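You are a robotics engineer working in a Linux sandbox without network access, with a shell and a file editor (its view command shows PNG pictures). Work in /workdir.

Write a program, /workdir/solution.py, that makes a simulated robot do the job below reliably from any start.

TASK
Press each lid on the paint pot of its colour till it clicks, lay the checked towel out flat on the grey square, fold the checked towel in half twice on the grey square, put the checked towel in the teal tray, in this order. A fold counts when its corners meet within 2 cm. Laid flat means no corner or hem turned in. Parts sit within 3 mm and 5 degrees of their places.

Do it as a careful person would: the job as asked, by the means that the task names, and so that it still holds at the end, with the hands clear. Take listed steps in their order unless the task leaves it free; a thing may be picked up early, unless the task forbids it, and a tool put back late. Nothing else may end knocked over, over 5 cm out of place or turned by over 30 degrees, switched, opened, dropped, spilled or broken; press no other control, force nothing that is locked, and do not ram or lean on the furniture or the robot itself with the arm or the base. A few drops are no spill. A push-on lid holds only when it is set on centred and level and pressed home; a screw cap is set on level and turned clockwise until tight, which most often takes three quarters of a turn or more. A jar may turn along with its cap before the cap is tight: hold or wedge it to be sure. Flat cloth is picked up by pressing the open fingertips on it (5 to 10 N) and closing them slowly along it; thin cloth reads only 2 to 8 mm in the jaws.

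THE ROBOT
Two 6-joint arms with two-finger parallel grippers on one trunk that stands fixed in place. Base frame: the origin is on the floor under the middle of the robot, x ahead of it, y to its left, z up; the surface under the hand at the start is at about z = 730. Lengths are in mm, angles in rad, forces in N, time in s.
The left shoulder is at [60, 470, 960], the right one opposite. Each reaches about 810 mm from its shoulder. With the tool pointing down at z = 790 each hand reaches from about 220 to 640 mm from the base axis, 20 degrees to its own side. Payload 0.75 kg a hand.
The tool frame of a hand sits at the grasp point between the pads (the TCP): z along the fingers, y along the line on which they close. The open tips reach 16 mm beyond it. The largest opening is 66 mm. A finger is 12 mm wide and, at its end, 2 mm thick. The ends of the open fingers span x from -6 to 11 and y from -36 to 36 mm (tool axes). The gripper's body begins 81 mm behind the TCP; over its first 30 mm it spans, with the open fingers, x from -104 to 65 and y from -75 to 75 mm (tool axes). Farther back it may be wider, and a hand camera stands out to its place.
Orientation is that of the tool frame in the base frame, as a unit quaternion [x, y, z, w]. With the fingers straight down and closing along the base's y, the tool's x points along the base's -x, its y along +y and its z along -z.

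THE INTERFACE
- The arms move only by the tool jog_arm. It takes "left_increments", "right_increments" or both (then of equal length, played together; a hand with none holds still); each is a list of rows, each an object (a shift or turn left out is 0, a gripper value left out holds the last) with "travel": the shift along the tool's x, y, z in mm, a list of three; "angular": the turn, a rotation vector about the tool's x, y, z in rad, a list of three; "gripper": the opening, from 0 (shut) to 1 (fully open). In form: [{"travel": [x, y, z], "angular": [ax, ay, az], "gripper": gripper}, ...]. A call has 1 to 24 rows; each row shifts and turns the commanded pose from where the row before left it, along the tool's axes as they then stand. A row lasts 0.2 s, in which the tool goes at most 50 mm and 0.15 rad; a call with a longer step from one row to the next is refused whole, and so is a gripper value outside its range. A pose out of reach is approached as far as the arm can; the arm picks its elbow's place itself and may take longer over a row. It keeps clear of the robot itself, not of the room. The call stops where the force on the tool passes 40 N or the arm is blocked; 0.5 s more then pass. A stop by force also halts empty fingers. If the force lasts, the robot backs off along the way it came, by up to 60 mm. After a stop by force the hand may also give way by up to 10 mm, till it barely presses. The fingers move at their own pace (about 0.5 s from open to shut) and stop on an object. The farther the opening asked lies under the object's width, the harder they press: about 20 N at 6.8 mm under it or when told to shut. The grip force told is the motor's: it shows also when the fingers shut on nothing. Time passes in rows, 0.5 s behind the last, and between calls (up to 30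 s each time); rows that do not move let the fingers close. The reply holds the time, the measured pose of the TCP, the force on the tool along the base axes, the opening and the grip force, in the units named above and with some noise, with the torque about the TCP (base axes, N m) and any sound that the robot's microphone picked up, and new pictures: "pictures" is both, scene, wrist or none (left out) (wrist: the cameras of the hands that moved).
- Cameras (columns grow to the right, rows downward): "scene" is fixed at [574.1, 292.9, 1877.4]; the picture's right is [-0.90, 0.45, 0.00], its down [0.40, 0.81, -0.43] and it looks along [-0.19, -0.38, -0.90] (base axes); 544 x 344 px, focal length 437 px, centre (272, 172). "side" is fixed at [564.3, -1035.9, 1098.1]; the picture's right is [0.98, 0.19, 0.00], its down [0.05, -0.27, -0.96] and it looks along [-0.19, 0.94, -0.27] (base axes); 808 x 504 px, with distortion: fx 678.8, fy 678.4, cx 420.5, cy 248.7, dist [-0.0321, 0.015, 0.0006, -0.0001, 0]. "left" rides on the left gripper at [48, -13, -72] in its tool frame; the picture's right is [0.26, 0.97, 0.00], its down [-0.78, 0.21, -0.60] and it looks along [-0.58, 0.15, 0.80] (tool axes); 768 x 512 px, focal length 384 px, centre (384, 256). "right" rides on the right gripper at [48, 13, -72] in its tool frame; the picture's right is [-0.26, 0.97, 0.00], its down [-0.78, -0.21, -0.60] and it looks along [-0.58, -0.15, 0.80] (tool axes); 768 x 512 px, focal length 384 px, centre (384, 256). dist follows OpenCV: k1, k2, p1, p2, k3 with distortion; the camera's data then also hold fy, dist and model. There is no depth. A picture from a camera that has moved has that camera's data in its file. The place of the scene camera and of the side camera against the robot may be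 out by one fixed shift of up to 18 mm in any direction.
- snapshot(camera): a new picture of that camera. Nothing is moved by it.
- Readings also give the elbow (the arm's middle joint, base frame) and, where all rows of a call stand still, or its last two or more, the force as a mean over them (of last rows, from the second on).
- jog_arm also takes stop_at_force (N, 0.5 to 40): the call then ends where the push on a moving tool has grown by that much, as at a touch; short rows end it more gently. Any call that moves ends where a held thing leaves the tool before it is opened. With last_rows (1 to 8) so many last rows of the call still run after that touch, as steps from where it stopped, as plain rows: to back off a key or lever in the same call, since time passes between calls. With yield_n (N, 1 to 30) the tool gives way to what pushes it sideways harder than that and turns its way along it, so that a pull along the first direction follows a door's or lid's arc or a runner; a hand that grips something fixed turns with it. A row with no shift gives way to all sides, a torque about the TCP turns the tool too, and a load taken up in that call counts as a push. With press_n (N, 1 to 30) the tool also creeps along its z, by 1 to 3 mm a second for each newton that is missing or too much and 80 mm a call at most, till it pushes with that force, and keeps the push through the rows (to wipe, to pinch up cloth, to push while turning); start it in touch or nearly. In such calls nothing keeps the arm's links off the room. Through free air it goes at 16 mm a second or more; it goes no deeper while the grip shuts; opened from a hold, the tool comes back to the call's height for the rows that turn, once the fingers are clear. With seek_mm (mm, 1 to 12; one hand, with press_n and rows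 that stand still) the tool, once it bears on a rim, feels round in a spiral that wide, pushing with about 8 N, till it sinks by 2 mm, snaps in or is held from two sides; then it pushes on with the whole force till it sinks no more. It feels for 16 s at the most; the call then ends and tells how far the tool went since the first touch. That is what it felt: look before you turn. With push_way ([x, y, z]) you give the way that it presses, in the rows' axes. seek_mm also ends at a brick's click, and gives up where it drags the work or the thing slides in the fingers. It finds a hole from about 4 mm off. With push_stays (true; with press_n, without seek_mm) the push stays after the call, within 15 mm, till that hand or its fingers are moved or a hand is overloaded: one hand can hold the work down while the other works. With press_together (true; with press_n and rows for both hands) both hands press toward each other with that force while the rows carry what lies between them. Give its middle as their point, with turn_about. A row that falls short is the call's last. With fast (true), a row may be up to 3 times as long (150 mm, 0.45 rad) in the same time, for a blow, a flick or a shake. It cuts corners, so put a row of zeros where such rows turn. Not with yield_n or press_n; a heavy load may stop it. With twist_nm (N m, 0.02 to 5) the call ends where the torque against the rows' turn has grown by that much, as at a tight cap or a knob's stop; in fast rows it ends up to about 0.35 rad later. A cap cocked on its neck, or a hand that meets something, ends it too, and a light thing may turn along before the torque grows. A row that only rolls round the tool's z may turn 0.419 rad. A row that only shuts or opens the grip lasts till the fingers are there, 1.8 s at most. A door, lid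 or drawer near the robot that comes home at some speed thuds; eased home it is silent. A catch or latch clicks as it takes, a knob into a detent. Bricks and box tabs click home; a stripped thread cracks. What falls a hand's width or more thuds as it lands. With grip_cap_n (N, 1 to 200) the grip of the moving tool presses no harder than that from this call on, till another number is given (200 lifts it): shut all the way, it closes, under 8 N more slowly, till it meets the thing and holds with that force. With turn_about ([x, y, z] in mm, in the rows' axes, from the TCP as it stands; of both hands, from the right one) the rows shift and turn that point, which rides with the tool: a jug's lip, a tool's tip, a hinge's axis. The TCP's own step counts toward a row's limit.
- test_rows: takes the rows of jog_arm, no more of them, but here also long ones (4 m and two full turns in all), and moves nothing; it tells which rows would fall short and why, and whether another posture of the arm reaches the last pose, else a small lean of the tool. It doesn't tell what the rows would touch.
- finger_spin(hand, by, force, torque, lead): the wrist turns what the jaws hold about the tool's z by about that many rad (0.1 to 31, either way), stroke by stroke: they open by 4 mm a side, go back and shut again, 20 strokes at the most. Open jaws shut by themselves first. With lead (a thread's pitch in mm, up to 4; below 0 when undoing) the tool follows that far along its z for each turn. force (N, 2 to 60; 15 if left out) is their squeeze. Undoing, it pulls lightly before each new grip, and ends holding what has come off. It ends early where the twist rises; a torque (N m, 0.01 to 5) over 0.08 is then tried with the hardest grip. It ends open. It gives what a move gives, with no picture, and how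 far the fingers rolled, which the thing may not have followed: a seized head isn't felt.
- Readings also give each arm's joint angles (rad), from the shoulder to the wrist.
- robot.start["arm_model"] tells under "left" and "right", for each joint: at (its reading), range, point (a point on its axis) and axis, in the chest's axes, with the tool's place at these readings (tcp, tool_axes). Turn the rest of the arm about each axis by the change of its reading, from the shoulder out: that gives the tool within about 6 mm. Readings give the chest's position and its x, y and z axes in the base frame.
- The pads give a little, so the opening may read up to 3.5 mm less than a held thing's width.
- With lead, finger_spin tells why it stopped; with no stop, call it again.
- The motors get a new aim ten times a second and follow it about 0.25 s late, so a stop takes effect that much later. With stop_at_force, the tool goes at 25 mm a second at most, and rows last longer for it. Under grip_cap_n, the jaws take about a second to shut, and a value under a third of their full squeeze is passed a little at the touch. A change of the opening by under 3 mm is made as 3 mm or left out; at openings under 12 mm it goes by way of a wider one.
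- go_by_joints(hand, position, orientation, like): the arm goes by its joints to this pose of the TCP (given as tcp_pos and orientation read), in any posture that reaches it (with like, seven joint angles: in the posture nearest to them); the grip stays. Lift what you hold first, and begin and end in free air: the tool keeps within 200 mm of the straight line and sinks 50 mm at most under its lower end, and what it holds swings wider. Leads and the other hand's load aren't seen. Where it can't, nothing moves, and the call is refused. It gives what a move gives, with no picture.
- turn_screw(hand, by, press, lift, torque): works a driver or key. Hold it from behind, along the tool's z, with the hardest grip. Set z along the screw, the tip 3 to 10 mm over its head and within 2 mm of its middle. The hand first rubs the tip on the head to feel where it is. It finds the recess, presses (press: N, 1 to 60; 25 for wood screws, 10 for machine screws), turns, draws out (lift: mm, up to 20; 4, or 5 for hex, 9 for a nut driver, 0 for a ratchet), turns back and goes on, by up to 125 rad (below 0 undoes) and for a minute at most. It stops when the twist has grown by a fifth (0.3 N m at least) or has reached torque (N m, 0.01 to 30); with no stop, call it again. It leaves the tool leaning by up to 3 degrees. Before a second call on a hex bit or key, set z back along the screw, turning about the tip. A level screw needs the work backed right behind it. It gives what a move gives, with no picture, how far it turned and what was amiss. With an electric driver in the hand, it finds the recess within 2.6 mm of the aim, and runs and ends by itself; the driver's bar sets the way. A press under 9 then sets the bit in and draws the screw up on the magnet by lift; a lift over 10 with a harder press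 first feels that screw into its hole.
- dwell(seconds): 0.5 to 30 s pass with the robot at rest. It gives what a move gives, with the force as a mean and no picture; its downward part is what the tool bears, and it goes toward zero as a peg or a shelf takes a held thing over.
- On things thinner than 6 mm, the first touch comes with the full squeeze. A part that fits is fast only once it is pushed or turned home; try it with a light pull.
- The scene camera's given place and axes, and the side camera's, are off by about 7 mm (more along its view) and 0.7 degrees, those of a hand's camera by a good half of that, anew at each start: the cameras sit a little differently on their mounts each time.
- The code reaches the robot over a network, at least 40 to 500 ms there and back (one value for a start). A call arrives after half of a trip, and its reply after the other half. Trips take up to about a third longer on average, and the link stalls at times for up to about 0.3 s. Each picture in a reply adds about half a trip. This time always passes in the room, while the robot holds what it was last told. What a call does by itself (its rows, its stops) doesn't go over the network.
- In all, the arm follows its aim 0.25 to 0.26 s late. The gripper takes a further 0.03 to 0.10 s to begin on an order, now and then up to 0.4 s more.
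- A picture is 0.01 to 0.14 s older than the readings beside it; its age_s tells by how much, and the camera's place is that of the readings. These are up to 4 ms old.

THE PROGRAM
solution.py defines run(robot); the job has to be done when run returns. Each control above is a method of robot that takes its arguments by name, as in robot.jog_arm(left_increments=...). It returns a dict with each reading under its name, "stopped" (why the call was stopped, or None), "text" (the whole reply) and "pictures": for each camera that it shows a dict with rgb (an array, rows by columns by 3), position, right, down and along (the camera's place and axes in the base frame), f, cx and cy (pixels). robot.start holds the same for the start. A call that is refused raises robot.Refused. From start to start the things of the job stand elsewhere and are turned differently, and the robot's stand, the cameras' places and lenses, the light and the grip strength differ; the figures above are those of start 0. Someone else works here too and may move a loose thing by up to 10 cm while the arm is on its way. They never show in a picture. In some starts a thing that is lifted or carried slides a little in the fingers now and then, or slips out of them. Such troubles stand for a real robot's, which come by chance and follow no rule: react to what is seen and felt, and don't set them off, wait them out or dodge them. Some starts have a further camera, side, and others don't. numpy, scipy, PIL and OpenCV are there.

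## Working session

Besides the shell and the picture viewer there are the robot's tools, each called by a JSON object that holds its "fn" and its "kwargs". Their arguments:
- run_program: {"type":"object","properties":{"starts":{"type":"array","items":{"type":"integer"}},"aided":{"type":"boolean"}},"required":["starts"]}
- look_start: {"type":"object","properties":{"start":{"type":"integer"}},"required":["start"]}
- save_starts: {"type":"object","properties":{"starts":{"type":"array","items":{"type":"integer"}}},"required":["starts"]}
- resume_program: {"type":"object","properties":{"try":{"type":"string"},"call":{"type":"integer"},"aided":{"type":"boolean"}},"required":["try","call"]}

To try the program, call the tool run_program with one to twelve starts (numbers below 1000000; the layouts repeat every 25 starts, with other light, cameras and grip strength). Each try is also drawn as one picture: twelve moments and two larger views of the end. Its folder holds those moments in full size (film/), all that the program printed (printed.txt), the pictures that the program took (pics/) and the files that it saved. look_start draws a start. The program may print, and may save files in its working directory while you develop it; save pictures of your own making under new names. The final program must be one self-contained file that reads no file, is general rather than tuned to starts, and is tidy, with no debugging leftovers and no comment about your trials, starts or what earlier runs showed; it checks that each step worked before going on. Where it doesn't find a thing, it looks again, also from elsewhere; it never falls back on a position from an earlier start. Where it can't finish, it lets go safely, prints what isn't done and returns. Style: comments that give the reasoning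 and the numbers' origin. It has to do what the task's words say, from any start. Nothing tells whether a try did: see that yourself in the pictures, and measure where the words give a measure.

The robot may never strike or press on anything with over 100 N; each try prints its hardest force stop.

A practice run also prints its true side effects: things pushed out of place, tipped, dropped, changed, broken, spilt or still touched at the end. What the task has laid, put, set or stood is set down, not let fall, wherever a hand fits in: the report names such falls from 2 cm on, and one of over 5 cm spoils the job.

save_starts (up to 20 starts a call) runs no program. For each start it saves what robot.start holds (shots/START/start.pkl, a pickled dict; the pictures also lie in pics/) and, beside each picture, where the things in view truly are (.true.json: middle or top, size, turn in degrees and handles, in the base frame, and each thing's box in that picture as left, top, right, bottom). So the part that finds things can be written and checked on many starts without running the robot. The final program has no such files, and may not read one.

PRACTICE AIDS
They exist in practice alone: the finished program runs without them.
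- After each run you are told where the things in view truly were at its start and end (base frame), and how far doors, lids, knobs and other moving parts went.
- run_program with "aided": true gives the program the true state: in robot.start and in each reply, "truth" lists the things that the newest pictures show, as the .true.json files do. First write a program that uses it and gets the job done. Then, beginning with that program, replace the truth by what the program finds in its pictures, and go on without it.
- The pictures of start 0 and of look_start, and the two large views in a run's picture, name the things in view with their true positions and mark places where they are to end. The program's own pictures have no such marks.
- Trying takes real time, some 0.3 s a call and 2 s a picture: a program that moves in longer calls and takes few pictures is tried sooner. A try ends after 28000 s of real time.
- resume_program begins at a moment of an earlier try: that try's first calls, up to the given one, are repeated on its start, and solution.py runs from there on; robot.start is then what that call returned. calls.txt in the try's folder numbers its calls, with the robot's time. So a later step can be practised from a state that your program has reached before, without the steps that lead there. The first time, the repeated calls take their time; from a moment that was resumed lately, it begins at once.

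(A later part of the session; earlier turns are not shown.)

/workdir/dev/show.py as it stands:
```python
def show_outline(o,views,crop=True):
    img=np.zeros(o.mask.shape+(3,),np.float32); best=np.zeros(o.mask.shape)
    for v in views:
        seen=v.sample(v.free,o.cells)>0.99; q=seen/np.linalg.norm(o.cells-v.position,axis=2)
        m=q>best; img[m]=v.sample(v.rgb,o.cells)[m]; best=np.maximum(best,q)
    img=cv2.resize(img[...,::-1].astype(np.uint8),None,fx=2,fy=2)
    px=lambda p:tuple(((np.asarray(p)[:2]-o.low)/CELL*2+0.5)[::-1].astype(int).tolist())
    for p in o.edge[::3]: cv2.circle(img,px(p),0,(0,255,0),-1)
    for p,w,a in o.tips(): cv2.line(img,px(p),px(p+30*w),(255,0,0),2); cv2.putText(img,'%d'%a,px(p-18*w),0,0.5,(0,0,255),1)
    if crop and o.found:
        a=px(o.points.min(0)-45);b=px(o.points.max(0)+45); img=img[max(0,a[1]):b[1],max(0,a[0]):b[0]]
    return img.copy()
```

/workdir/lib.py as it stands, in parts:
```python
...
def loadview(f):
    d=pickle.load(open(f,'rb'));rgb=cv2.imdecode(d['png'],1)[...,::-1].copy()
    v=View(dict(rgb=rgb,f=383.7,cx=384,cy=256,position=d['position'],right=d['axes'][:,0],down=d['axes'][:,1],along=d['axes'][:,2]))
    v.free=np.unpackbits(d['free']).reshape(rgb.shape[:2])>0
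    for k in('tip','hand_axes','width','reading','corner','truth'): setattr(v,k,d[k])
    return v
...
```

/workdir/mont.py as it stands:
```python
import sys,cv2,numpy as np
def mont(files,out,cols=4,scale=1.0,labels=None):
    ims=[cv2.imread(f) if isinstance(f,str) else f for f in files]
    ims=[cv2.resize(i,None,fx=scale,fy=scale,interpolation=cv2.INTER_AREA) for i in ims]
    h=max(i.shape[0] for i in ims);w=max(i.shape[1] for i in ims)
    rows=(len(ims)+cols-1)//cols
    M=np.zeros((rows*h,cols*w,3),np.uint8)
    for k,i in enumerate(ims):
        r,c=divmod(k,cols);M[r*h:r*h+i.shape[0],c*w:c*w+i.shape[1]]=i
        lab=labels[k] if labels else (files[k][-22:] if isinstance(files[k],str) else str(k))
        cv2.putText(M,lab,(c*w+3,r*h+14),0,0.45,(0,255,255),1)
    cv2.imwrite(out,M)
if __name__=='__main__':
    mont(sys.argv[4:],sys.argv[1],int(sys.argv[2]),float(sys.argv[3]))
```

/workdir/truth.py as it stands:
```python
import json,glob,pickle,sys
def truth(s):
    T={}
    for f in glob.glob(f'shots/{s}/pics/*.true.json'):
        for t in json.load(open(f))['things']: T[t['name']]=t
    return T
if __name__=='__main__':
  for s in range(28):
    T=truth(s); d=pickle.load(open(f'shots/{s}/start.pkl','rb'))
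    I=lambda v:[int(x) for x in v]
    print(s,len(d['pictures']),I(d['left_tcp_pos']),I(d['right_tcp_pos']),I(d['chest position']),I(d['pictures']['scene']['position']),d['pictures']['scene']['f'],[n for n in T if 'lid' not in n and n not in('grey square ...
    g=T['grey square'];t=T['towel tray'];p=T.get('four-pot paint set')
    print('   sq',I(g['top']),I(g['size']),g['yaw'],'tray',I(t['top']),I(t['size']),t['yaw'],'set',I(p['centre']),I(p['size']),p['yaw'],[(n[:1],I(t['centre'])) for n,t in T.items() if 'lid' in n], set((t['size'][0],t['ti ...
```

```bash
cd /workdir && cat src/c_square.py src/d_lidsee.py src/e_lids.py; cat mk.py lib.py
```

```text
# ---------------------------------------------------------------- the grey square and calibration

def rim_score(image, seen):
    """For each cell, how well the square's rim fits with its near right corner there.

    The square is blue-grey and the counter around it half as bright again.
    The image has cells of 2 mm.
    """
    level = np.log(cv2.GaussianBlur(image, (0, 0), 0.8).mean(2) + 5)
    colour = np.log(cv2.GaussianBlur(image / white_of(image[seen]), (0, 0), 1.5) + 0.02)
    blue, green = colour[..., 2] - colour[..., 0], colour[..., 1] - colour[..., 0]
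    grey = seen & (blue > 0.06) & (blue < 0.45) & (green < 0.25)
    size = (SQUARE / 2).astype(int)
    score = np.zeros(level.shape)
    for axis, inward in ((0, 1), (1, 1), (1, -1)):  # the far rim lies in the wall's shadow
        inner, outer = (np.roll(level, -k * inward, axis) for k in (3, -3))
        rim = np.roll(grey, -3 * inward, axis) & np.roll(seen, 3 * inward, axis) & (outer - inner > 0.25)
        length = size[1 - axis]
        total = ndimage.uniform_filter1d(rim.astype(float), length, 1 - axis, mode="constant",
                                         origin=-(length // 2)) * length
        score += total if inward > 0 else ndimage.shift(total, (0, -size[1]), order=0)
    return cv2.GaussianBlur(score, (0, 0), 1.5)


def find_square(view):
    """The square's near right corner in a picture of the whole counter, or None."""
    low = vec(50, -500)
    score = rim_score(*view.from_above(low, (900, 900), 2.0))
    best = np.unravel_index(np.argmax(score), score.shape)
    return low + 2.0 * np.array(best) if score[best] > 80 else None


def grid_points(view, corner):
    """Points on the square's faint grid lines, and the lines' directions, in pixels."""
    pixels = view.pixels()
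    rays = view.rays(pixels)
    place = view.on_plane(pixels, TABLE) - corner
    usable = view.free & np.all((place > 0) & (place < SQUARE), 2)
    usable &= rays[..., 2] < -0.35 * np.linalg.norm(rays, axis=2)  # too flat a view blurs the lines
    smooth = cv2.GaussianBlur(view.rgb.astype(np.float32), (0, 0), 2) + 3
    blue, level = np.log(smooth[..., 2] / smooth[..., 0]), np.log(smooth.mean(2))
    if usable.sum() < 5000:
        return np.zeros((0, 2)), np.zeros((0, 2))
    sample = usable & (blue >= np.percentile(blue[usable], 70))  # the towel is never the bluer of the two
    usable &= (abs(blue - np.median(blue[sample])) < 0.09) & (abs(level - np.median(level[sample])) < 0.4)
    usable = cv2.erode(cv2.morphologyEx(usable.astype(np.uint8), cv2.MORPH_CLOSE, np.ones((5, 5))),
                       np.ones((11, 11))) > 0
    if usable.sum() < 3000:
        return np.zeros((0, 2)), np.zeros((0, 2))

    # A bright line is a crest: curved down across itself, with no slope at its middle.
    light = cv2.GaussianBlur(np.log(view.rgb.astype(np.float32).mean(2) + 5), (0, 0), 1.3)
    du, dv = (cv2.Sobel(light, -1, *order) / 8 for order in ((1, 0), (0, 1)))
    uu, uv, vv = (cv2.Sobel(d, -1, *order) / 8 for d, order in ((du, (1, 0)), (du, (0, 1)), (dv, (0, 1))))
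    crest = np.maximum(np.hypot((uu - vv) / 2, uv) - (uu + vv) / 2, 0)
    angle = 0.5 * np.arctan2(cv2.GaussianBlur(-uv * crest, (0, 0), 2.5),
                             cv2.GaussianBlur((vv - uu) / 2 * crest, (0, 0), 2.5))
    nu, nv = np.cos(angle), np.sin(angle)
    bend = -(uu * nu * nu + 2 * uv * nu * nv + vv * nv * nv)
    offset = (du * nu + dv * nv) / np.maximum(bend, 1e-9)
    on_line = usable & (bend > 3.7 * np.median(abs(uu[usable]))) & (abs(offset) < 0.6)  # 2.5 times the grain
    _, labels, stats, _ = cv2.connectedComponentsWithStats(on_line.astype(np.uint8))
    on_line &= (stats[:, 2:4].max(1) >= 10)[labels]
    normal = np.column_stack([nu[on_line], nv[on_line]])
    points = pixels[on_line] + offset[on_line, None] * normal
    every = max(1, len(points) // 1500)
    return points[::every], (normal[:, ::-1] * (-1, 1))[::every]


def grid_pose(view, corner, search):
    """The camera's pose as the grid shows it, or None; with search, from a guess that is degrees off.

    The grid repeats, so the position is the one nearest to the view's own.
    """
    points, along = grid_points(view, corner)
    if len(points) < 300:
        return None

    def spread(rays, spin):  # where rays meet the table, per mm of the camera's height
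        rays = rays @ turn(spin).T
        return rays[:, :2] / -rays[:, 2:]

    rays, still = view.rays(points), np.zeros(3)
    height = view.position[2] - TABLE
    way = spread(view.rays(points + along), still) - spread(rays, still)
    which = np.arange(len(points)), (abs(way[:, 0]) > abs(way[:, 1])).astype(int)  # the coordinate a line fixes
    if min(np.bincount(which[1], minlength=2)) < 80:
        return None
    pixel = height * np.linalg.norm(spread(view.rays(points + along[:, ::-1] * (1, -1)), still)
                                    - spread(rays, still), axis=1)
    guess = np.r_[still, height, view.position[:2] - corner - GRID_START]
    if search:
        # The right turn and height make the lines periodic, wherever they lie.
        best, heights, fixed = 0.0, height + np.arange(-16, 17, max(2.0, 0.02 * height)), which[1][::4]
        angles = np.radians(np.arange(-10.5, 11, 1.5))
        for spin in np.stack(np.meshgrid(angles, angles, angles), -1).reshape(-1, 3):
            lines = spread(rays[::4], spin)[np.arange(len(fixed)), fixed]
            waves = np.exp((2j * np.pi / GRID * np.outer(heights, lines)).astype(np.complex64))
            sums = np.column_stack([waves[:, fixed == k].sum(1) for k in (0, 1)])
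            strength = abs(sums).sum(1)
            if strength.max() > best:
                best, k = strength.max(), strength.argmax()
                guess = np.r_[spin, heights[k], -np.angle(sums[k]) * GRID / (2 * np.pi)]

    def misses(x):
        return wrap((spread(rays, x[:3]) * x[3] + x[4:])[which], GRID) / pixel

    for tolerance in (4.0, 1.5, 0.6):
        guess = least_squares(misses, guess, loss="cauchy", f_scale=tolerance, x_scale=[0.01] * 3 + [1] * 3).x
    if np.mean(abs(misses(guess)) < 1) < 0.75:
        return None
    xy = view.position[:2] + wrap(guess[4:] + corner + GRID_START - view.position[:2], GRID)
    return at(xy, TABLE + guess[3]), turn(guess[:3]) @ view.axes


def count_squares(view, corner):
    """How many mm of whole grid squares a view's position is out by, told by the square's rim; or None."""
    low = corner - 160
    score = rim_score(*view.from_above(low, corner + SQUARE + 160, 2.0))
    steps = [vec(i, j) * GRID for i in range(-2, 3) for j in range(-2, 3)]
    scores = [score[tuple(((corner + s - low) / 2).round().astype(int))] for s in steps]
    second, best = np.argsort(scores)[-2:]
    return steps[best] if scores[best] > scores[second] + 12 else None


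def calibrate(rig):
    """Find the square, then both arms' errors from their cameras' views of its grid.

    The poses differ in stretch, height, lean and roll, so that each joint's error shows by itself.
    """
    rig.corner = find_square(View(rig.robot.start["pictures"]["scene"]))
    if rig.corner is None:
        rig.move({rig.left: rig.left.reaching(vec(300, 470, 1050))})
        rig.corner = find_square(rig.overview())
    if rig.corner is None:
        rig.corner = find_square(rig.look(rig.left))
    if rig.corner is None:
        raise Unfinished("the grey square is not to be seen")
    tours = {  # from the square's corner: x, y, height; then yaw and extra lean
        rig.left: [(110, 200, 250, -90, 0), (220, 140, 70, -40, 15), (300, 300, 80, -130, 0),
                   (110, 250, 70, 20, 0), (150, 400, 260, -20, -20)],
        rig.right: [(90, -60, 230, 80, 0), (120, 50, 110, 10, 0), (230, 20, 140, 140, 0),
                    (110, -170, 280, 75, 20), (200, -160, 190, 95, 0)]}
    for arm, tour in tours.items():
        for x, y, height, yaw, lean in tour + tour[:3]:
            if len(arm.sightings) == len(tour):
                break
            tip = at(rig.corner + (x, y), TABLE + height)
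            rig.move({arm: (tip, tool(yaw, arm.lean_for(tip) + lean, arm.bearing(tip)))}, width=OPEN)
            view = rig.look(arm)
            found = grid_pose(view, rig.corner, search=len(arm.sightings) < 3)
            if found is None:
                continue
            if not arm.sightings:
                view.position, view.axes = found
                slip = count_squares(view, rig.corner)
                if slip is None:
                    continue
                found = view.position - at(slip, 0), view.axes
                if arm is rig.left:  # this arm tells better than the scene camera where the square is
                    moved = (arm.camera(view.reading)[0] - found[0])[:2]
                    rig.corner, found = rig.corner + moved, (found[0] + at(moved, 0), found[1])
            arm.calibrate(view.reading, *found)
            say('cal', arm.name, rig.corner, np.degrees(arm.error[:9]), arm.error[9:], 'pred', view.position - found[0], np.degrees(rotvec(view.axes @ found[1].T)))
        if len(arm.sightings) < 3:
            raise Unfinished("the %s hand's camera does not make out the square's grid" % arm.name)


# ---------------------------------------------------------------- seeing lids and pots

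LID_RADIUS, LID_HEIGHT = 17.0, 11.0
RIM_RADIUS, RIM_Z, POT_PITCH = 13.5, 771.0, 54.0  # the middle of a pot's white rim; the pots' spacing
# Hue, and the least chroma as a share of white, in the order in which the pots stand.
# Glare pales a lid but keeps both. Wood has the orange's hue with a chroma of 0.3.
PAINTS = {"blue": (221, 0.17), "yellow": (49, 0.22), "purple": (265, 0.13), "orange": (23, 0.38)}


def circle(count):
    angles = np.linspace(0, 360, count, endpoint=False)
    return np.column_stack([*heading(angles), 0 * angles])


def hue_chroma(rgb, white):
    hsv = cv2.cvtColor(np.atleast_3d(rgb / white).astype(np.float32), cv2.COLOR_RGB2HSV)
    return hsv[..., 0], hsv[..., 1] * hsv[..., 2]


def paint_strength(view, colour):
    """Each pixel's chroma where it has this paint's hue; 1 is the least that a lid has."""
    hue, chroma = hue_chroma(cv2.GaussianBlur(view.rgb.astype(np.float32), (0, 0), 0.8), view.white)
    own_hue, least = PAINTS[colour]
    return chroma / least * np.clip((17 - abs(wrap(hue - own_hue))) / 6, 0, 1)


def fit_lid(view, colour, top, up=UP, loose=np.eye(3)[:2]):
    """Refine a lid's top centre on its outline, moving it along the loose directions only.

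    Also gives the share of the outline that was found.
    """
    strength = np.sqrt(paint_strength(view, colour) + 0.5)  # the root lets a dim side count like a bright top
    outward = circle(72) @ turn(np.cross(UP, up)).T
    for reach in (7.0, 4.0, 2.0, 1.5):
        rim = top + LID_RADIUS * outward
        # Where the side faces the camera, the outline is the lid's lower edge.
        rim -= LID_HEIGHT * np.outer(np.sum(outward * (view.position - rim), 1) > 0, up)
        steps = np.arange(-reach - 1, reach + 1.01, 0.125)
        probes = rim[:, None] + steps[:, None] * outward[:, None]
        profile, free = view.sample(strength, probes), view.sample(view.free, probes) > 0.99
        drop = (profile[:, :-16] - profile[:, 16:] + profile[:, 4:-12] - profile[:, 12:-4]) / 2
        drop *= free[:, :-16] & free[:, 16:]
        best = drop.argmax(1)
        found = (drop.max(1) > 0.15) & (best > 0) & (best < drop.shape[1] - 1)
        if found.sum() < 10:
            return top, 0.0
        rays = (rim - view.position)[found]
        # How far the outline moves outward for a shift of the lid.
        gain = outward[found] - np.outer(np.sum(outward[found] * rays, 1) / (rays @ up), up)
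        gain, offset = gain @ loose.T, steps[best[found] + 8]
        shift = least_squares(lambda x: np.r_[gain @ x - offset, 0.1 * x], np.zeros(len(loose)),
                              loss="cauchy", f_scale=reach / 3).x
        top = top + shift @ loose
    return top, np.sum(abs(gain @ shift - offset) < 1.2) / len(outward)


def find_lid(view, colour, area, pot):
    """The top centre of the lid of this colour on the counter, between the area's corners; or None."""
    cells = view.cells(*area, 2.0, TABLE + LID_HEIGHT)
    mask = (view.sample(paint_strength(view, colour), cells) > 1) & (view.sample(view.free, cells) > 0.99)
    labels, count = ndimage.label(mask)
    best, best_share = None, 0.3  # the towel may hide more than half of a lid
    for k in 1 + np.flatnonzero(np.bincount(labels.ravel(), minlength=count + 1)[1:] > 60):
        top = cells[labels == k].mean(0)
        if pot is not None and min(norm(view.on_plane(view.project(top), z) - pot[:2]) for z in (750, 760, 770)) < 18:
            continue
        top, share = fit_lid(view, colour, top)
        if share > best_share:
            best, best_share = top, share
    return best


def rim_likeness(view, centres):
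    """How much of a white rim, brighter than what lies inside and outside it, shows around each centre."""
    pale = np.log((view.rgb / view.white).min(2) + 0.1).astype(np.float32)
    free = view.free.astype(np.float32)
    inside, outside = 0.0, 0.0
    for way in circle(24):
        inner, rim, outer = (view.sample(pale, centres + (RIM_RADIUS + d) * way) for d in (-2.3, 0, 2.3))
        seen = (view.sample(free, centres + RIM_RADIUS * way) > 0.99) / 24
        inside = inside + seen * np.clip((rim - inner) / 0.4, -0.5, 1)
        outside = outside + seen * np.clip((rim - outer) / 0.15, -0.5, 1)
    return np.sqrt(np.maximum(inside, 0) * np.maximum(outside, 0))


def find_pots(view, area):
    """The rim centres of the open pots between the area's corners, by the colour of their paint."""
    centres = view.cells(*area, 1.0, RIM_Z)
    score = rim_likeness(view, centres)
    pots = {}
    for peak in centres[(score == ndimage.maximum_filter(score, 25)) & (score > 0.55)]:
        paint = view.sample(view.rgb, peak + 6 * circle(12)).mean(1, keepdims=True)
        hue, chroma = (value.item() for value in hue_chroma(paint, view.white))
        near = view.cells(peak - 1.5, peak + 1.5, 0.1, RIM_Z)
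        fine = ndimage.gaussian_filter(rim_likeness(view, near), 3)
        for colour, (own_hue, least) in PAINTS.items():
            if abs(wrap(hue - own_hue)) < 14 and chroma > least / 2:
                pots[colour] = near[np.unravel_index(fine.argmax(), fine.shape)]
    return pots

# ---------------------------------------------------------------- putting the lids on

SEATED = RIM_Z + 4.5  # the top of a lid that is home
LENS = vec(48, 0, -88)  # the hand camera from the fingertips, in tool axes
# Where the right hand looks for lids and pots: x and y from the square's corner, height, yaw.
LOOKOUTS = [(230, -230, 300, -80), (230, -370, 300, -80), (120, -300, 280, 0), (280, -300, 280, 0),
            (230, -80, 300, -80), (280, -100, 280, 0), (100, -330, 200, -40), (280, -400, 200, 60)]


class Lids:
    """The right hand puts the four lids on."""

    def __init__(self, rig, towel):
        self.rig, self.arm, self.towel = rig, rig.right, towel
        self.area = rig.corner + (-25, -490), rig.corner + (WALL, 30)  # the counter right of the square
        self.lids, self.pots, self.closed = {}, {}, []

    def run(self):
        for colour in PAINTS:
            for _ in range(6):
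                if self.fetch(colour) and self.set_on(colour):
                    break
                self.put_back()
            else:
                raise Unfinished("the %s lid is not on its pot" % colour)
            self.closed.append(colour)

    def look(self):
        view = self.rig.look(self.arm)
        self.pots.update(find_pots(view, self.area))
        return view

    def survey(self, colour):
        """Look around until this colour's lid and pot are both known."""
        for x, y, height, yaw in LOOKOUTS:
            if colour in self.lids and colour in self.pots:
                break
            self.rig.travel(self.arm, *self.arm.reaching(at(self.rig.corner + (x, y), TABLE + height), yaw))
            view = self.look()
            for other in PAINTS:
                top = None if other in self.closed else find_lid(view, other, self.area, self.pots.get(other))
                if top is not None:
                    self.lids[other] = top
        say('survey', self.lids, self.pots)
        return colour in self.lids and colour in self.pots

    def grasp_axes(self, top, pot, clutter=lambda yaw: 0.0):
        """The most upright hand that has room at a lid and reaches its pot; both tips stay level."""
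        tip, options = at(top, TABLE + 4), []
        needed = self.arm.lean_for(pot, stretch=EASY_STRETCH)
        for off in range(-165, 166, 15):
            yaw = self.arm.bearing(top) + off
            for lean in range(-35, 36, 7):
                hull = tip + HULL @ tool(yaw, lean).T
                bumps = sum(norm(point[:2] - other[:2]) < 40 for point in hull[hull[:, 2] < SEATED + 8]
                            for other in self.pots.values())
                cost = abs(off) / 15 + 2 * abs(lean) + 4 * max(0, needed - abs(lean)) + clutter(yaw) + 100 * bumps
                options.append((cost, tool(yaw, lean)))
        return self.rig.best_axes(self.arm, tip, options)

    def surroundings(self, view, colour, top):
        """A cost for each yaw of what lies where the fingers would come down, and whether the towel is in the way."""
        cells = view.cells(top - 70, top + 70, 1.0, TABLE + 5)
        rgb, seen = view.sample(view.rgb, cells), view.sample(view.free, cells) > 0.99
        own = view.sample(paint_strength(view, colour), cells) > 0.3
        own = ndimage.binary_dilation(own & (np.linalg.norm(cells - top, axis=2) < 30), iterations=4)
        things = (hue_chroma(rgb, view.white)[1] > 0.14) & seen & ~own
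        cloth = ndimage.binary_opening(stripes_in(rgb, view.white) & seen & ~own, iterations=2)
        things[0, 0] = cloth[0, 0] = True  # so that a distance is defined on a bare counter too
        # White cloth reaches up to 20 mm past the last stripe.
        to_things, to_cloth = ndimage.distance_transform_edt(~things), ndimage.distance_transform_edt(~cloth) - 20

        def gap(distance, yaw):
            return min(distance[tuple((70 + side * 26 * across(heading(yaw))).astype(int))] for side in (-1, 1))

        def clutter(yaw):
            return 4 * max(0.0, 20 - min(gap(to_things, yaw), gap(to_cloth, yaw)))

        face = top + np.concatenate([radius * circle(24) for radius in (7, 11, 14)])
        hidden = np.mean(view.sample(paint_strength(view, colour), face) < 0.6) > 0.06
        return clutter, hidden or max(gap(to_cloth, yaw) for yaw in range(0, 180, 15)) < 5

    def fetch(self, colour):
        """Pick a lid up, looking once more from just above it: things get moved."""
        rig, arm = self.rig, self.arm
        if not self.survey(colour):
            self.towel.take_to_square()  # it may hide the lid
            return False
        top = self.lids.pop(colour)
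        axes = self.grasp_axes(top, self.pots[colour])
        for attempt in range(3):
            rig.travel(arm, at(top, TABLE + 4) - 48 * axes[:, 2], axes, width=50)
            view = self.look()
            found = find_lid(view, colour, (top[:2] - 120, top[:2] + 120), self.pots[colour])
            say('lid', colour, top, found)
            if found is None:
                return False
            moved, top = norm(found - top), found
            if moved > 15:
                axes = self.grasp_axes(top, self.pots[colour])
                continue
            clutter, covered = self.surroundings(view, colour, top)
            if covered and self.towel.take_to_square():
                return False
            better = self.grasp_axes(top, self.pots[colour], clutter)
            if attempt == 2 or norm(rotvec(axes.T @ better)) < 0.1:
                break
            axes = better
        else:
            return False
        grasp = at(top, TABLE + 3.5 + 6 * abs(axes[2, 0]))  # a leaning tip's corner lies lower
        for back in (20, 9, 0):
            if rig.move({arm: (grasp - back * axes[:, 2], axes)}, step=10, stop_at_force=14)["stopped"]:
                return False
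        rig.grip([arm], 0)
        tip, axes = arm.pose()
        # The lid's top centre and its upward axis, in tool axes; the jaws centre it along y.
        self.held, self.held_up = axes.T @ (top - tip) * (1, 0, 1), axes.T @ UP
        self.source = tip, axes
        return self.holding()

    def holding(self):
        return abs(self.arm.width - 2 * LID_RADIUS + 1) < 2.5 and self.arm.squeeze > 5

    def put_back(self):
        """After a failure: a lid still in the fingers goes back where it lay."""
        rig, arm = self.rig, self.arm
        if self.holding():
            tip, axes = self.source
            rig.travel(arm, tip - 45 * axes[:, 2], axes)
            rig.move({arm: (tip, axes)}, step=8, stop_at_force=10)
        rig.grip([arm], 50)

    def above_pot(self, colour):
        """Take the lid to where its pot shows past it; gives the rim's centre and the hand's axes, or None."""
        rig, arm = self.rig, self.arm
        for _ in range(4):
            pot = self.pots.pop(colour)
            options = []
            for off in range(-165, 166, 15):  # turned about the upright only, the lid stays level
                axes = turn(UP * np.radians(arm.bearing(pot) + off + 90 - bearing(self.source[1][:2, 1])))
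                axes = axes @ self.source[1]
                options.append((abs(off) / 15, axes @ turn(np.cross(self.held_up, axes.T @ UP))))
            axes = rig.best_axes(arm, at(pot, SEATED - 7), options)
            # The pot goes on the camera's line of sight that passes just outside the held lid.
            lens, sight = axes @ LENS, axes @ (vec(-14, 0, 40) - LENS)
            tip = pot - lens + sight * (40 + lens[2]) / sight[2]
            rig.travel(arm, tip, axes, height=SEATED + 40, step=35)
            view = self.look()
            if not self.holding():
                self.pots.setdefault(colour, pot)
                return None
            if colour in self.pots and norm(self.pots[colour] - pot) < 12:
                # A lid may have slid in the fingers on the way.
                level = np.array([np.cross(view.hand_axes[:, 1], view.hand_axes @ self.held_up)])
                top, share = fit_lid(view, colour, view.tip + view.hand_axes @ self.held,
                                     view.hand_axes @ self.held_up, level)
                say('pot', pot, self.pots[colour], 'held', self.held, view.hand_axes.T @ (top - view.tip), share)
                if share > 0.25:
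                    self.held = view.hand_axes.T @ (top - view.tip)
                return self.pots[colour], axes
            self.lids[colour] = None
            found = self.survey(colour)
            del self.lids[colour]
            if not found:
                return None
        return None

    def set_on(self, colour):
        """Lower the lid over the rim, press till it clicks, let go and look."""
        rig, arm = self.rig, self.arm
        snaps = rig.snaps
        for _ in range(3):
            found = self.above_pot(colour)
            if found is None:
                return False
            pot, axes = found
            home = at(pot, SEATED) - axes @ self.held
            rig.move({arm: (home + 26 * UP, axes)}, step=10)
            for height in (17, 11, 8):  # the lid's edge meets the rim 6 mm over home
                rig.move({arm: (home + height * UP + at(arm.tip - home, 0) * 0.3, axes)}, step=6)
            rig.move({arm: (home - 6 * UP + at(arm.tip - home, 0) * 0.3, axes)}, step=2.5, stop_at_force=6)
            say('touch', arm.tip - home)
            if abs(arm.tip[2] - home[2]) < 3.5 or rig.snaps > snaps:
                break
        else:
            return False  # it kept landing on the rim
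        self.press(snaps, (7, 12, 17))
        rig.move({arm: (arm.tip + 2 * UP, axes)})
        rig.grip([arm], 46)
        for attempt in range(3):
            rig.move({arm: (at(pot, SEATED) - 42 * axes[:, 2], axes)}, step=20, width=46)
            view = self.look()
            top, share = fit_lid(view, colour, at(pot, SEATED))
            say('on pot', top - pot, share, rig.snaps - snaps)
            if colour in find_pots(view, (pot[:2] - 30, pot[:2] + 30)) or share < 0.5 or norm((top - pot)[:2]) > 12:
                return False
            if rig.snaps > snaps:
                return True
            if attempt < 2:  # it slid in the fingers before it clicked: press on its top
                rig.move({arm: (top + 12 * UP, axes)}, step=10, width=10)
                rig.move({arm: (top - 10 * UP, axes)}, step=3, stop_at_force=5)
                self.press(snaps, (10, 16, 22, 28))
        return False

    def press(self, snaps, forces):
        """Press by steps, since a large step overshoots, and no harder than the click needs."""
        for force in forces:
            if self.rig.snaps == snaps:
                self.rig.jog({self.arm: [{}] * 6}, press_n=force, push_way=(self.arm.read_axes.T @ -UP).tolist())

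import sys,glob,pickle,re
args=sys.argv[1:]; extra=''
if '--from' in args:
    i=args.index('--from'); run=args[i+1]; del args[i:i+2]
    s=int(run.split('start')[1])%25
    d=pickle.load(open(f'/workdir/shots/{s}/start.pkl','rb'))
    st=[l for l in open(f'/workdir/runs/{run}/log.txt') if l.startswith('STATE')][0].split(' ',2)[2]
    extra=f"\nMODEL={d['arm_model']!r}\nSTATE={st}\ndef resumed(robot):\n    robot.start['arm_model']=MODEL; robot.start['chest position']=[0,0,960]\n    rig=Rig(robot); load_state(rig,STATE); save_state(rig); return rig\n"
parts=[open(p).read() for p in sorted(glob.glob('/workdir/src/*.py'))]
parts+= [open('/workdir/dev/devlog.py').read(),extra]+[open(p).read() for p in args]
s='\n'.join(parts); compile(s,'s','exec'); open('/workdir/solution.py','w').write(s)
import glob,pickle,os,numpy as np,cv2
for _p in sorted(glob.glob('/workdir/src/*.py')): exec(compile(open(_p).read(),_p,'exec'))
np.set_printoptions(precision=1,suppress=True,linewidth=220)
say=print
def trace(*a): pass
from mont import mont
from truth import truth
def start(s): return pickle.load(open(f'/workdir/shots/{s}/start.pkl','rb'))
def loadview(f):
    d=pickle.load(open(f,'rb'));rgb=cv2.imdecode(d['png'],1)[...,::-1].copy()
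    v=View(dict(rgb=rgb,f=383.7,cx=384,cy=256,position=d['position'],right=d['axes'][:,0],down=d['axes'][:,1],along=d['axes'][:,2]))
    v.free=np.unpackbits(d['free']).reshape(rgb.shape[:2])>0
    for k in('tip','hand_axes','width','reading','corner','truth'): setattr(v,k,d[k])
    return v
exec(open('/workdir/dev/show.py').read())
```

```bash
cd /workdir && ls runs/017_start1 runs/017_start1/film; grep -v '^#[0-9]* run/cal' runs/017_start1/log.txt | cut -c1-220 | tail -70
```

```text
runs/017_start1:
calls.txt
film
film.png
log.txt
o027.png
o030.png
o042.png
o048.png
o061.png
o063.png
o082.png
o084.png
o092.png
o115.png
pics
printed.txt
solution.py
v002_left.pkl
v004_left.pkl
v006_left.pkl
v008_left.pkl
v010_left.pkl
v012_right.pkl
v014_right.pkl
v016_right.pkl
v018_right.pkl
v020_right.pkl
v022_right.pkl
v024_right.pkl
v027_left.pkl
v030_left.pkl
v042_right.pkl
v048_left.pkl
v061_right.pkl
v063_right.pkl
v082_left.pkl
v084_left.pkl
v092_left.pkl
v113_left.pkl
v115_left.pkl

runs/017_start1/film:
00_0s.png
01_19s.png
02_36s.png
03_57s.png
04_75s.png
05_88s.png
06_110s.png
07_129s.png
08_156s.png
09_200s.png
10_220s.png
11_233s.png
#72 run/stretch l t=154/359 [324.4 353.4 990. ] roll 0.1 lean 0 F [ 4 -3  2] w 2.3 24.0 
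#72 run/stretch r t=154/359 [323.9 -62.8 990. ] roll 0.8 lean 1 F [4 8 1] w 3.1 4.3 
#73 run/stretch l t=155/361 [324.7 359.9 990. ] roll 0.2 lean 0 F [ 4 -3  1] w 2.3 23.7 
#73 run/stretch r t=155/361 [324.  -69.7 990.1] roll 0.7 lean 1 F [4 8 2] w 3.1 4.8 
#74 run/stretch l t=156/364 [324.4 365.6 989.9] roll 0.2 lean 0 F [ 4 -4  1] w 2.3 24.0 
#74 run/stretch r t=156/364 [322.4 -76.  990.3] roll 0.9 lean 1 F [5 8 2] w 3.1 4.3 
TAUT 441.56564248123306
#75 TOWEL diag [[97, -5, 269], [104, 139, 122], [104, 475, 260], [102, 308, 74]] 0.16 1012.0 edges [205.9 363.2 250.  368.8]
#76 run/carry r t=159/372 [489.6 -67.3 976.6] roll -10.7 lean 15 F [-6 -5 -3] w 3.1 4.0 
#76 run/carry l t=159/372 [487.1 366.7 978. ] roll -0.2 lean 1 F [-5  0 -1] w 2.3 24.3 
#77 run/carry r t=163/384 [286.7 -72.2 758.9] roll -0.8 lean 1 F [1 3 1] w 3.0 4.3 
#77 run/carry l t=163/384 [285.9 368.4 754.8] roll 0.9 lean 1 F [ 1 -2  2] w 2.3 23.8 
#78 TOWEL ears [[62, -1, 37], [163, 134, 1], [64, 476, 25], [222, 310, 1]] 0.47 780.0 edges [172.4 356.8 230.4 351.6]
#79 run/let_go/grip l t=164/389 [285.6 369.  754.3] roll 0.7 lean 1 F [2 0 2] w 42.2 0.1 
#80 run/let_go l t=166/393 [283.7 368.5 822.8] roll 0.3 lean 0 F [ 0  0 -3] w 42.2 0.1 
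#81 outline/view_of/travel l t=170/402 [ 393.1  198.2 1057.2] roll 0.5 lean 1 F [-4  4 -3] w 66.0 0.1 
#82 outline/view_of/look l t=170/405 [ 393.2  197.8 1057.2] roll 0.6 lean 1 F [-3  4 -3] w 66.0 0.0 
OUTLINE 82 12255 [([183, 134], 171, 120), ([220, 306], -166, 102)]
#83 take_tip/view_of/travel l t=176/418 [446.9 215.  882. ] roll -0.2 lean 0 F [0 0 2] w 66.0 0.0 
#84 take_tip/view_of/look l t=176/422 [446.6 215.  881.5] roll -0.1 lean 0 F [1 0 2] w 66.0 0.1 
OUTLINE 84 37923 [([222, 309], -167, 100)]
TIP [222.6 309.1] -167.39143751351645 depth 23.999999999999996 twist 0.0
#85 take_tip/pinch/travel l t=178/426 [430.5 213.8 771.6] roll -0.0 lean 0 F [ 1 -1  2] w 42.0 0.0 
#86 run/take_tip/pinch l t=180/430 [427.2 214.5 743. ] roll 0.1 lean 0 F [ 2 -1  1] w 42.0 0.0 
#87 run/take_tip/pinch l t=181/432 [429.  213.9 733.7] roll 0.2 lean 0 F [-4  2  4] w 42.0 0.0 
#88 run/take_tip/pinch l t=182/436 [430.5 212.7 733.5] roll 0.3 lean 0 F [-4  4  8] w 42.1 0.7 
#89 run/take_tip/pinch l t=185/441 [432.4 211.9 733.6] roll 0.8 lean 1 F [-2  2  7] w 0.0 19.3 
#90 run/take_tip/pinch l t=186/444 [425.2 217.2 755.4] roll -0.5 lean 1 F [ 4 -2 -2] w 0.0 18.5 
PINCH left [199.2 303.9] 0.0 18.5
#91 take_tip/view_of/travel l t=187/447 [444.5 212.2 882.2] roll -0.3 lean 0 F [ 1  0 -2] w 65.7 0.0 
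#92 take_tip/view_of/look l t=188/450 [445.2 212.  883.5] roll -0.3 lean 0 F [-1  0 -3] w 65.7 0.0 
OUTLINE 92 37586 [([231, 304], -167, 87)]
TIP [231.9 304.6] -167.59323141147652 depth 30.00000000000001 twist 0.0
#93 take_tip/pinch/travel l t=190/455 [433.4 211.3 770.9] roll -0.2 lean 0 F [1 0 1] w 41.6 0.1 
#94 run/take_tip/pinch l t=192/460 [431.1 207.4 742.7] roll 0.3 lean 0 F [ 1 -1  1] w 41.6 0.0 
#95 run/take_tip/pinch l t=193/463 [431.4 208.  733.8] roll 0.1 lean 0 F [-3  3  6] w 41.6 0.0 
#96 run/take_tip/pinch l t=194/466 [432.7 207.2 733.5] roll 0.3 lean 0 F [-4  2  6] w 41.7 0.4 
#97 run/take_tip/pinch l t=200/485 [434.3 206.  733.6] roll 0.6 lean 1 F [-3  2  8] w 3.6 3.2 
#98 run/take_tip/pinch l t=202/489 [427.6 209.4 753.7] roll -0.5 lean 1 F [ 2 -3 -3] w 2.2 23.7 
PINCH left [202.6 298.2] 2.2 23.7
#99 run/carry r t=207/507 [ 367.6  -40.  1051.3] roll 1.6 lean 10 F [-1 -1 -3] w 2.9 3.6 
#99 run/carry l t=207/507 [ 366.   260.8 1050.7] roll -0.2 lean 0 F [ 0 -1 -2] w 2.2 24.3 
#100 run/stretch l t=208/510 [ 366.9  266.2 1051.2] roll -0.3 lean 1 F [ 3 -4  2] w 2.2 24.1 
#100 run/stretch r t=208/510 [ 366.5  -47.  1051.6] roll 1.7 lean 11 F [5 9 4] w 2.9 3.5 
#101 run/stretch l t=209/513 [ 367.3  272.6 1051.9] roll -0.2 lean 1 F [ 4 -5  1] w 2.3 23.7 
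#101 run/stretch r t=209/513 [ 365.2  -51.5 1052.6] roll 1.8 lean 11 F [3 7 1] w 2.9 4.2 
#102 run/stretch l t=210/517 [ 366.4  276.8 1052. ] roll -0.6 lean 1 F [ 4 -8  3] w 2.3 23.9 
#102 run/stretch r t=210/517 [ 362.9  -57.1 1052.4] roll 2.1 lean 11 F [ 5 12  4] w 2.9 4.7 
#103 run/stretch l t=211/521 [ 365.1  280.1 1052.3] roll -0.9 lean 1 F [  3 -10   0] w 2.3 23.8 
#103 run/stretch r t=211/521 [ 360.3  -61.9 1052.5] roll 2.4 lean 11 F [ 6 15  3] w 3.1 4.5 
#104 run/stretch l t=212/526 [ 366.4  284.3 1053. ] roll -1.3 lean 2 F [  5 -13   2] w 2.3 23.9 
#104 run/stretch r t=212/526 [ 359.3  -66.  1052. ] roll 2.8 lean 11 F [ 5 16  2] w 3.5 5.7 
TAUT 350.3937673168439
#105 TOWEL hem [[107, 16, 303], [139, 198, 245], [110, 348, 98], [119, 395, 343]] 0.17 1079.0 edges [193.7 212.  249.6 381.3]
#106 run/carry r t=215/536 [ 555.9  -40.7 1017.7] roll -2.3 lean 36 F [-7  2 -2] w 3.0 3.8 
#106 run/carry l t=215/536 [ 556.5  306.6 1018. ] roll 1.4 lean 3 F [-7 -5 -3] w 2.3 23.9 
#107 run/carry r t=220/550 [300.  -39.7 739.8] roll -0.6 lean 2 F [ 1 10  2] w 3.6 6.0 
#107 run/carry l t=220/550 [299.3 312.6 738.4] roll 1.6 lean 2 F [  2 -10   3] w 2.3 23.4 
#108 TOWEL laid [[43, 43, 1], [141, 211, 10], [257, 377, 4], [48, 418, 28]] 0.39 765.0 edges [194.7 202.6 214.3 376. ]
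#109 run/let_go/grip l t=222/559 [297.7 311.  738.4] roll 1.9 lean 2 F [0 0 0] w 42.2 0.0  right hand out of reach, approached as far as the arm can: row 1 (row 1: the arm can't take that pose from this posture; short by
#109 run/let_go/grip r t=222/559 [298.1 -37.2 740. ] roll -0.1 lean 2 F [-1 -1  0] w 41.9 0.1  right hand out of reach, approached as far as the arm can: row 1 (row 1: the arm can't take that pose from this posture; shor
#110 run/let_go l t=224/562 [295.6 319.2 801.2] roll 1.7 lean 2 F [-1  0 -3] w 42.2 0.0 
#110 run/let_go r t=224/562 [302.4 -49.  803.4] roll 0.1 lean 3 F [ 0  2 -2] w 41.9 0.1 
#111 run/park/travel r t=227/565 [ 295.8 -420.5  985.8] roll 1.2 lean 1 F [ 2  0 -2] w 65.9 0.0 
#112 outline/view_of/travel l t=229/567 [ 271.8  149.8 1054.3] roll 0.6 lean 1 F [-3  3 -2] w 66.0 0.1 
#113 outline/view_of/look l t=230/569 [ 272.1  148.9 1055.4] roll 0.6 lean 1 F [-2  4 -2] w 66.0 0.0 
#114 outline/view_of/travel l t=231/570 [ 439.2  164.9 1052.4] roll -2.3 lean 4 F [-4  5 -4] w 66.0 0.0 
#115 outline/view_of/look l t=232/572 [ 440.   164.3 1052.5] roll -2.3 lean 4 F [-4  4 -4] w 66.0 0.2 
OUTLINE 115 42738 [([78, 38], 127, 107), ([257, 373], -152, 82), ([51, 411], -65, 74)]
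#116 TOWEL flat [[32, 41, 1], [141, 210, 10], [257, 377, 6], [61, 417, 1]] 0.41 761.0 edges [201.3 203.4 200.1 377.1]
```

View /workdir/runs/017_start1/film.png

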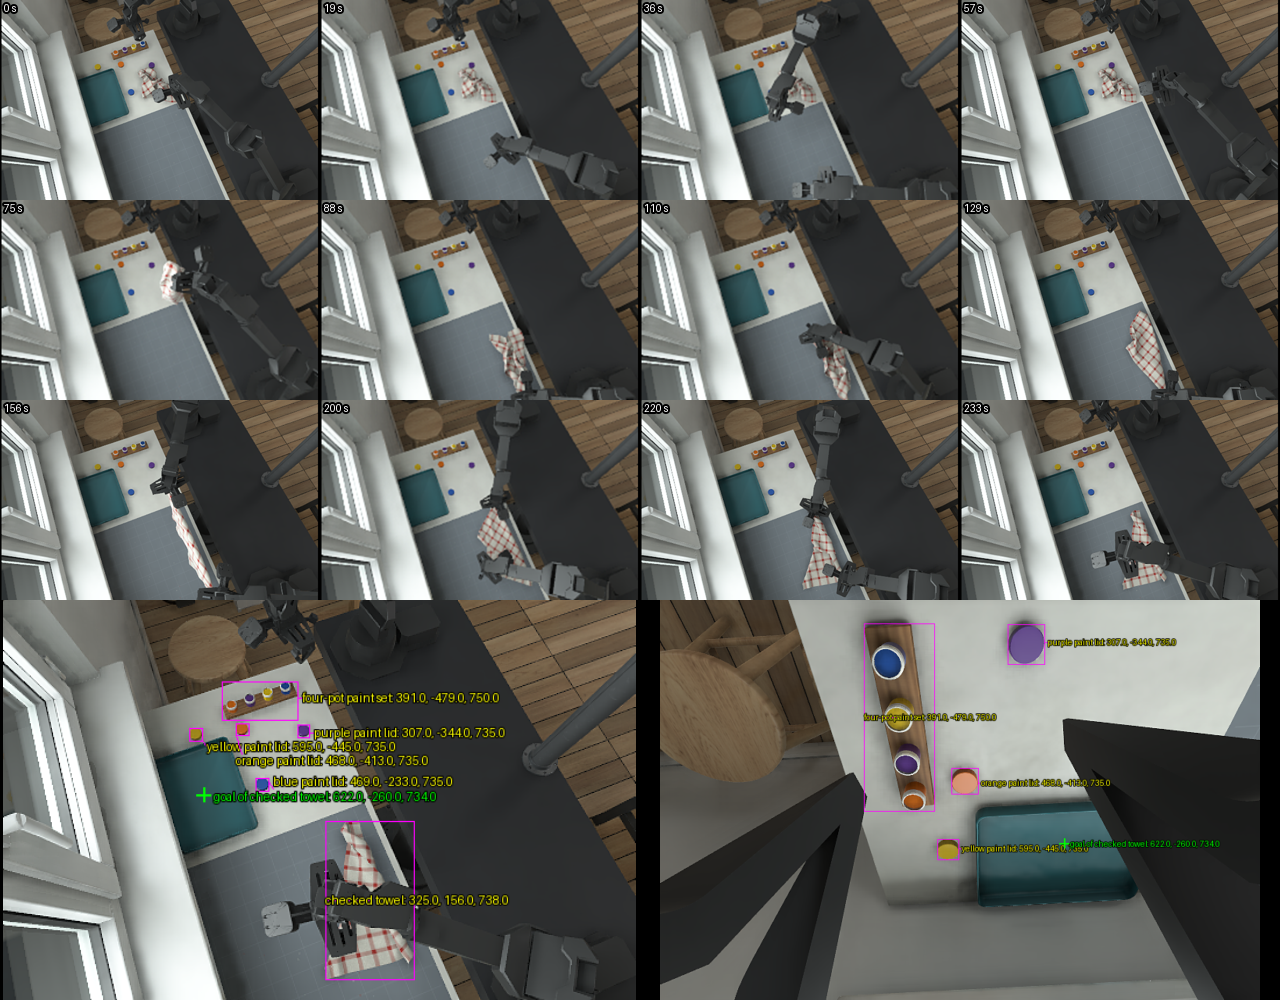

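View /workdir/start0/pics/000_scene.png

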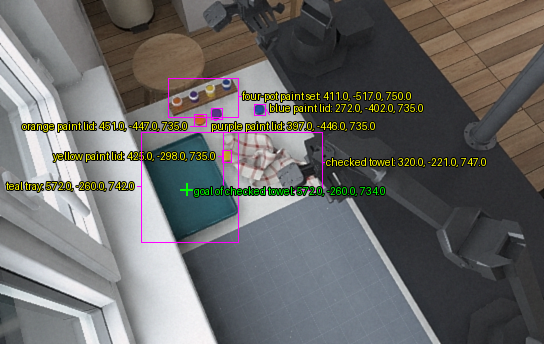

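```bash
cd /workdir && cat > tmp/t1.py <<'E'
exec(open('lib.py').read())
ims=[loadview(f'runs/017_start1/{n}.pkl').rgb[...,::-1] for n in ('v082_left','v084_left','v113_left','v115_left')]
mont(ims,'tmp/m.png',2,0.9,['82','84','113','115'])
E
python3 -c "exec(open('tmp/t1.py').read())"
```

```text
(no output)
```

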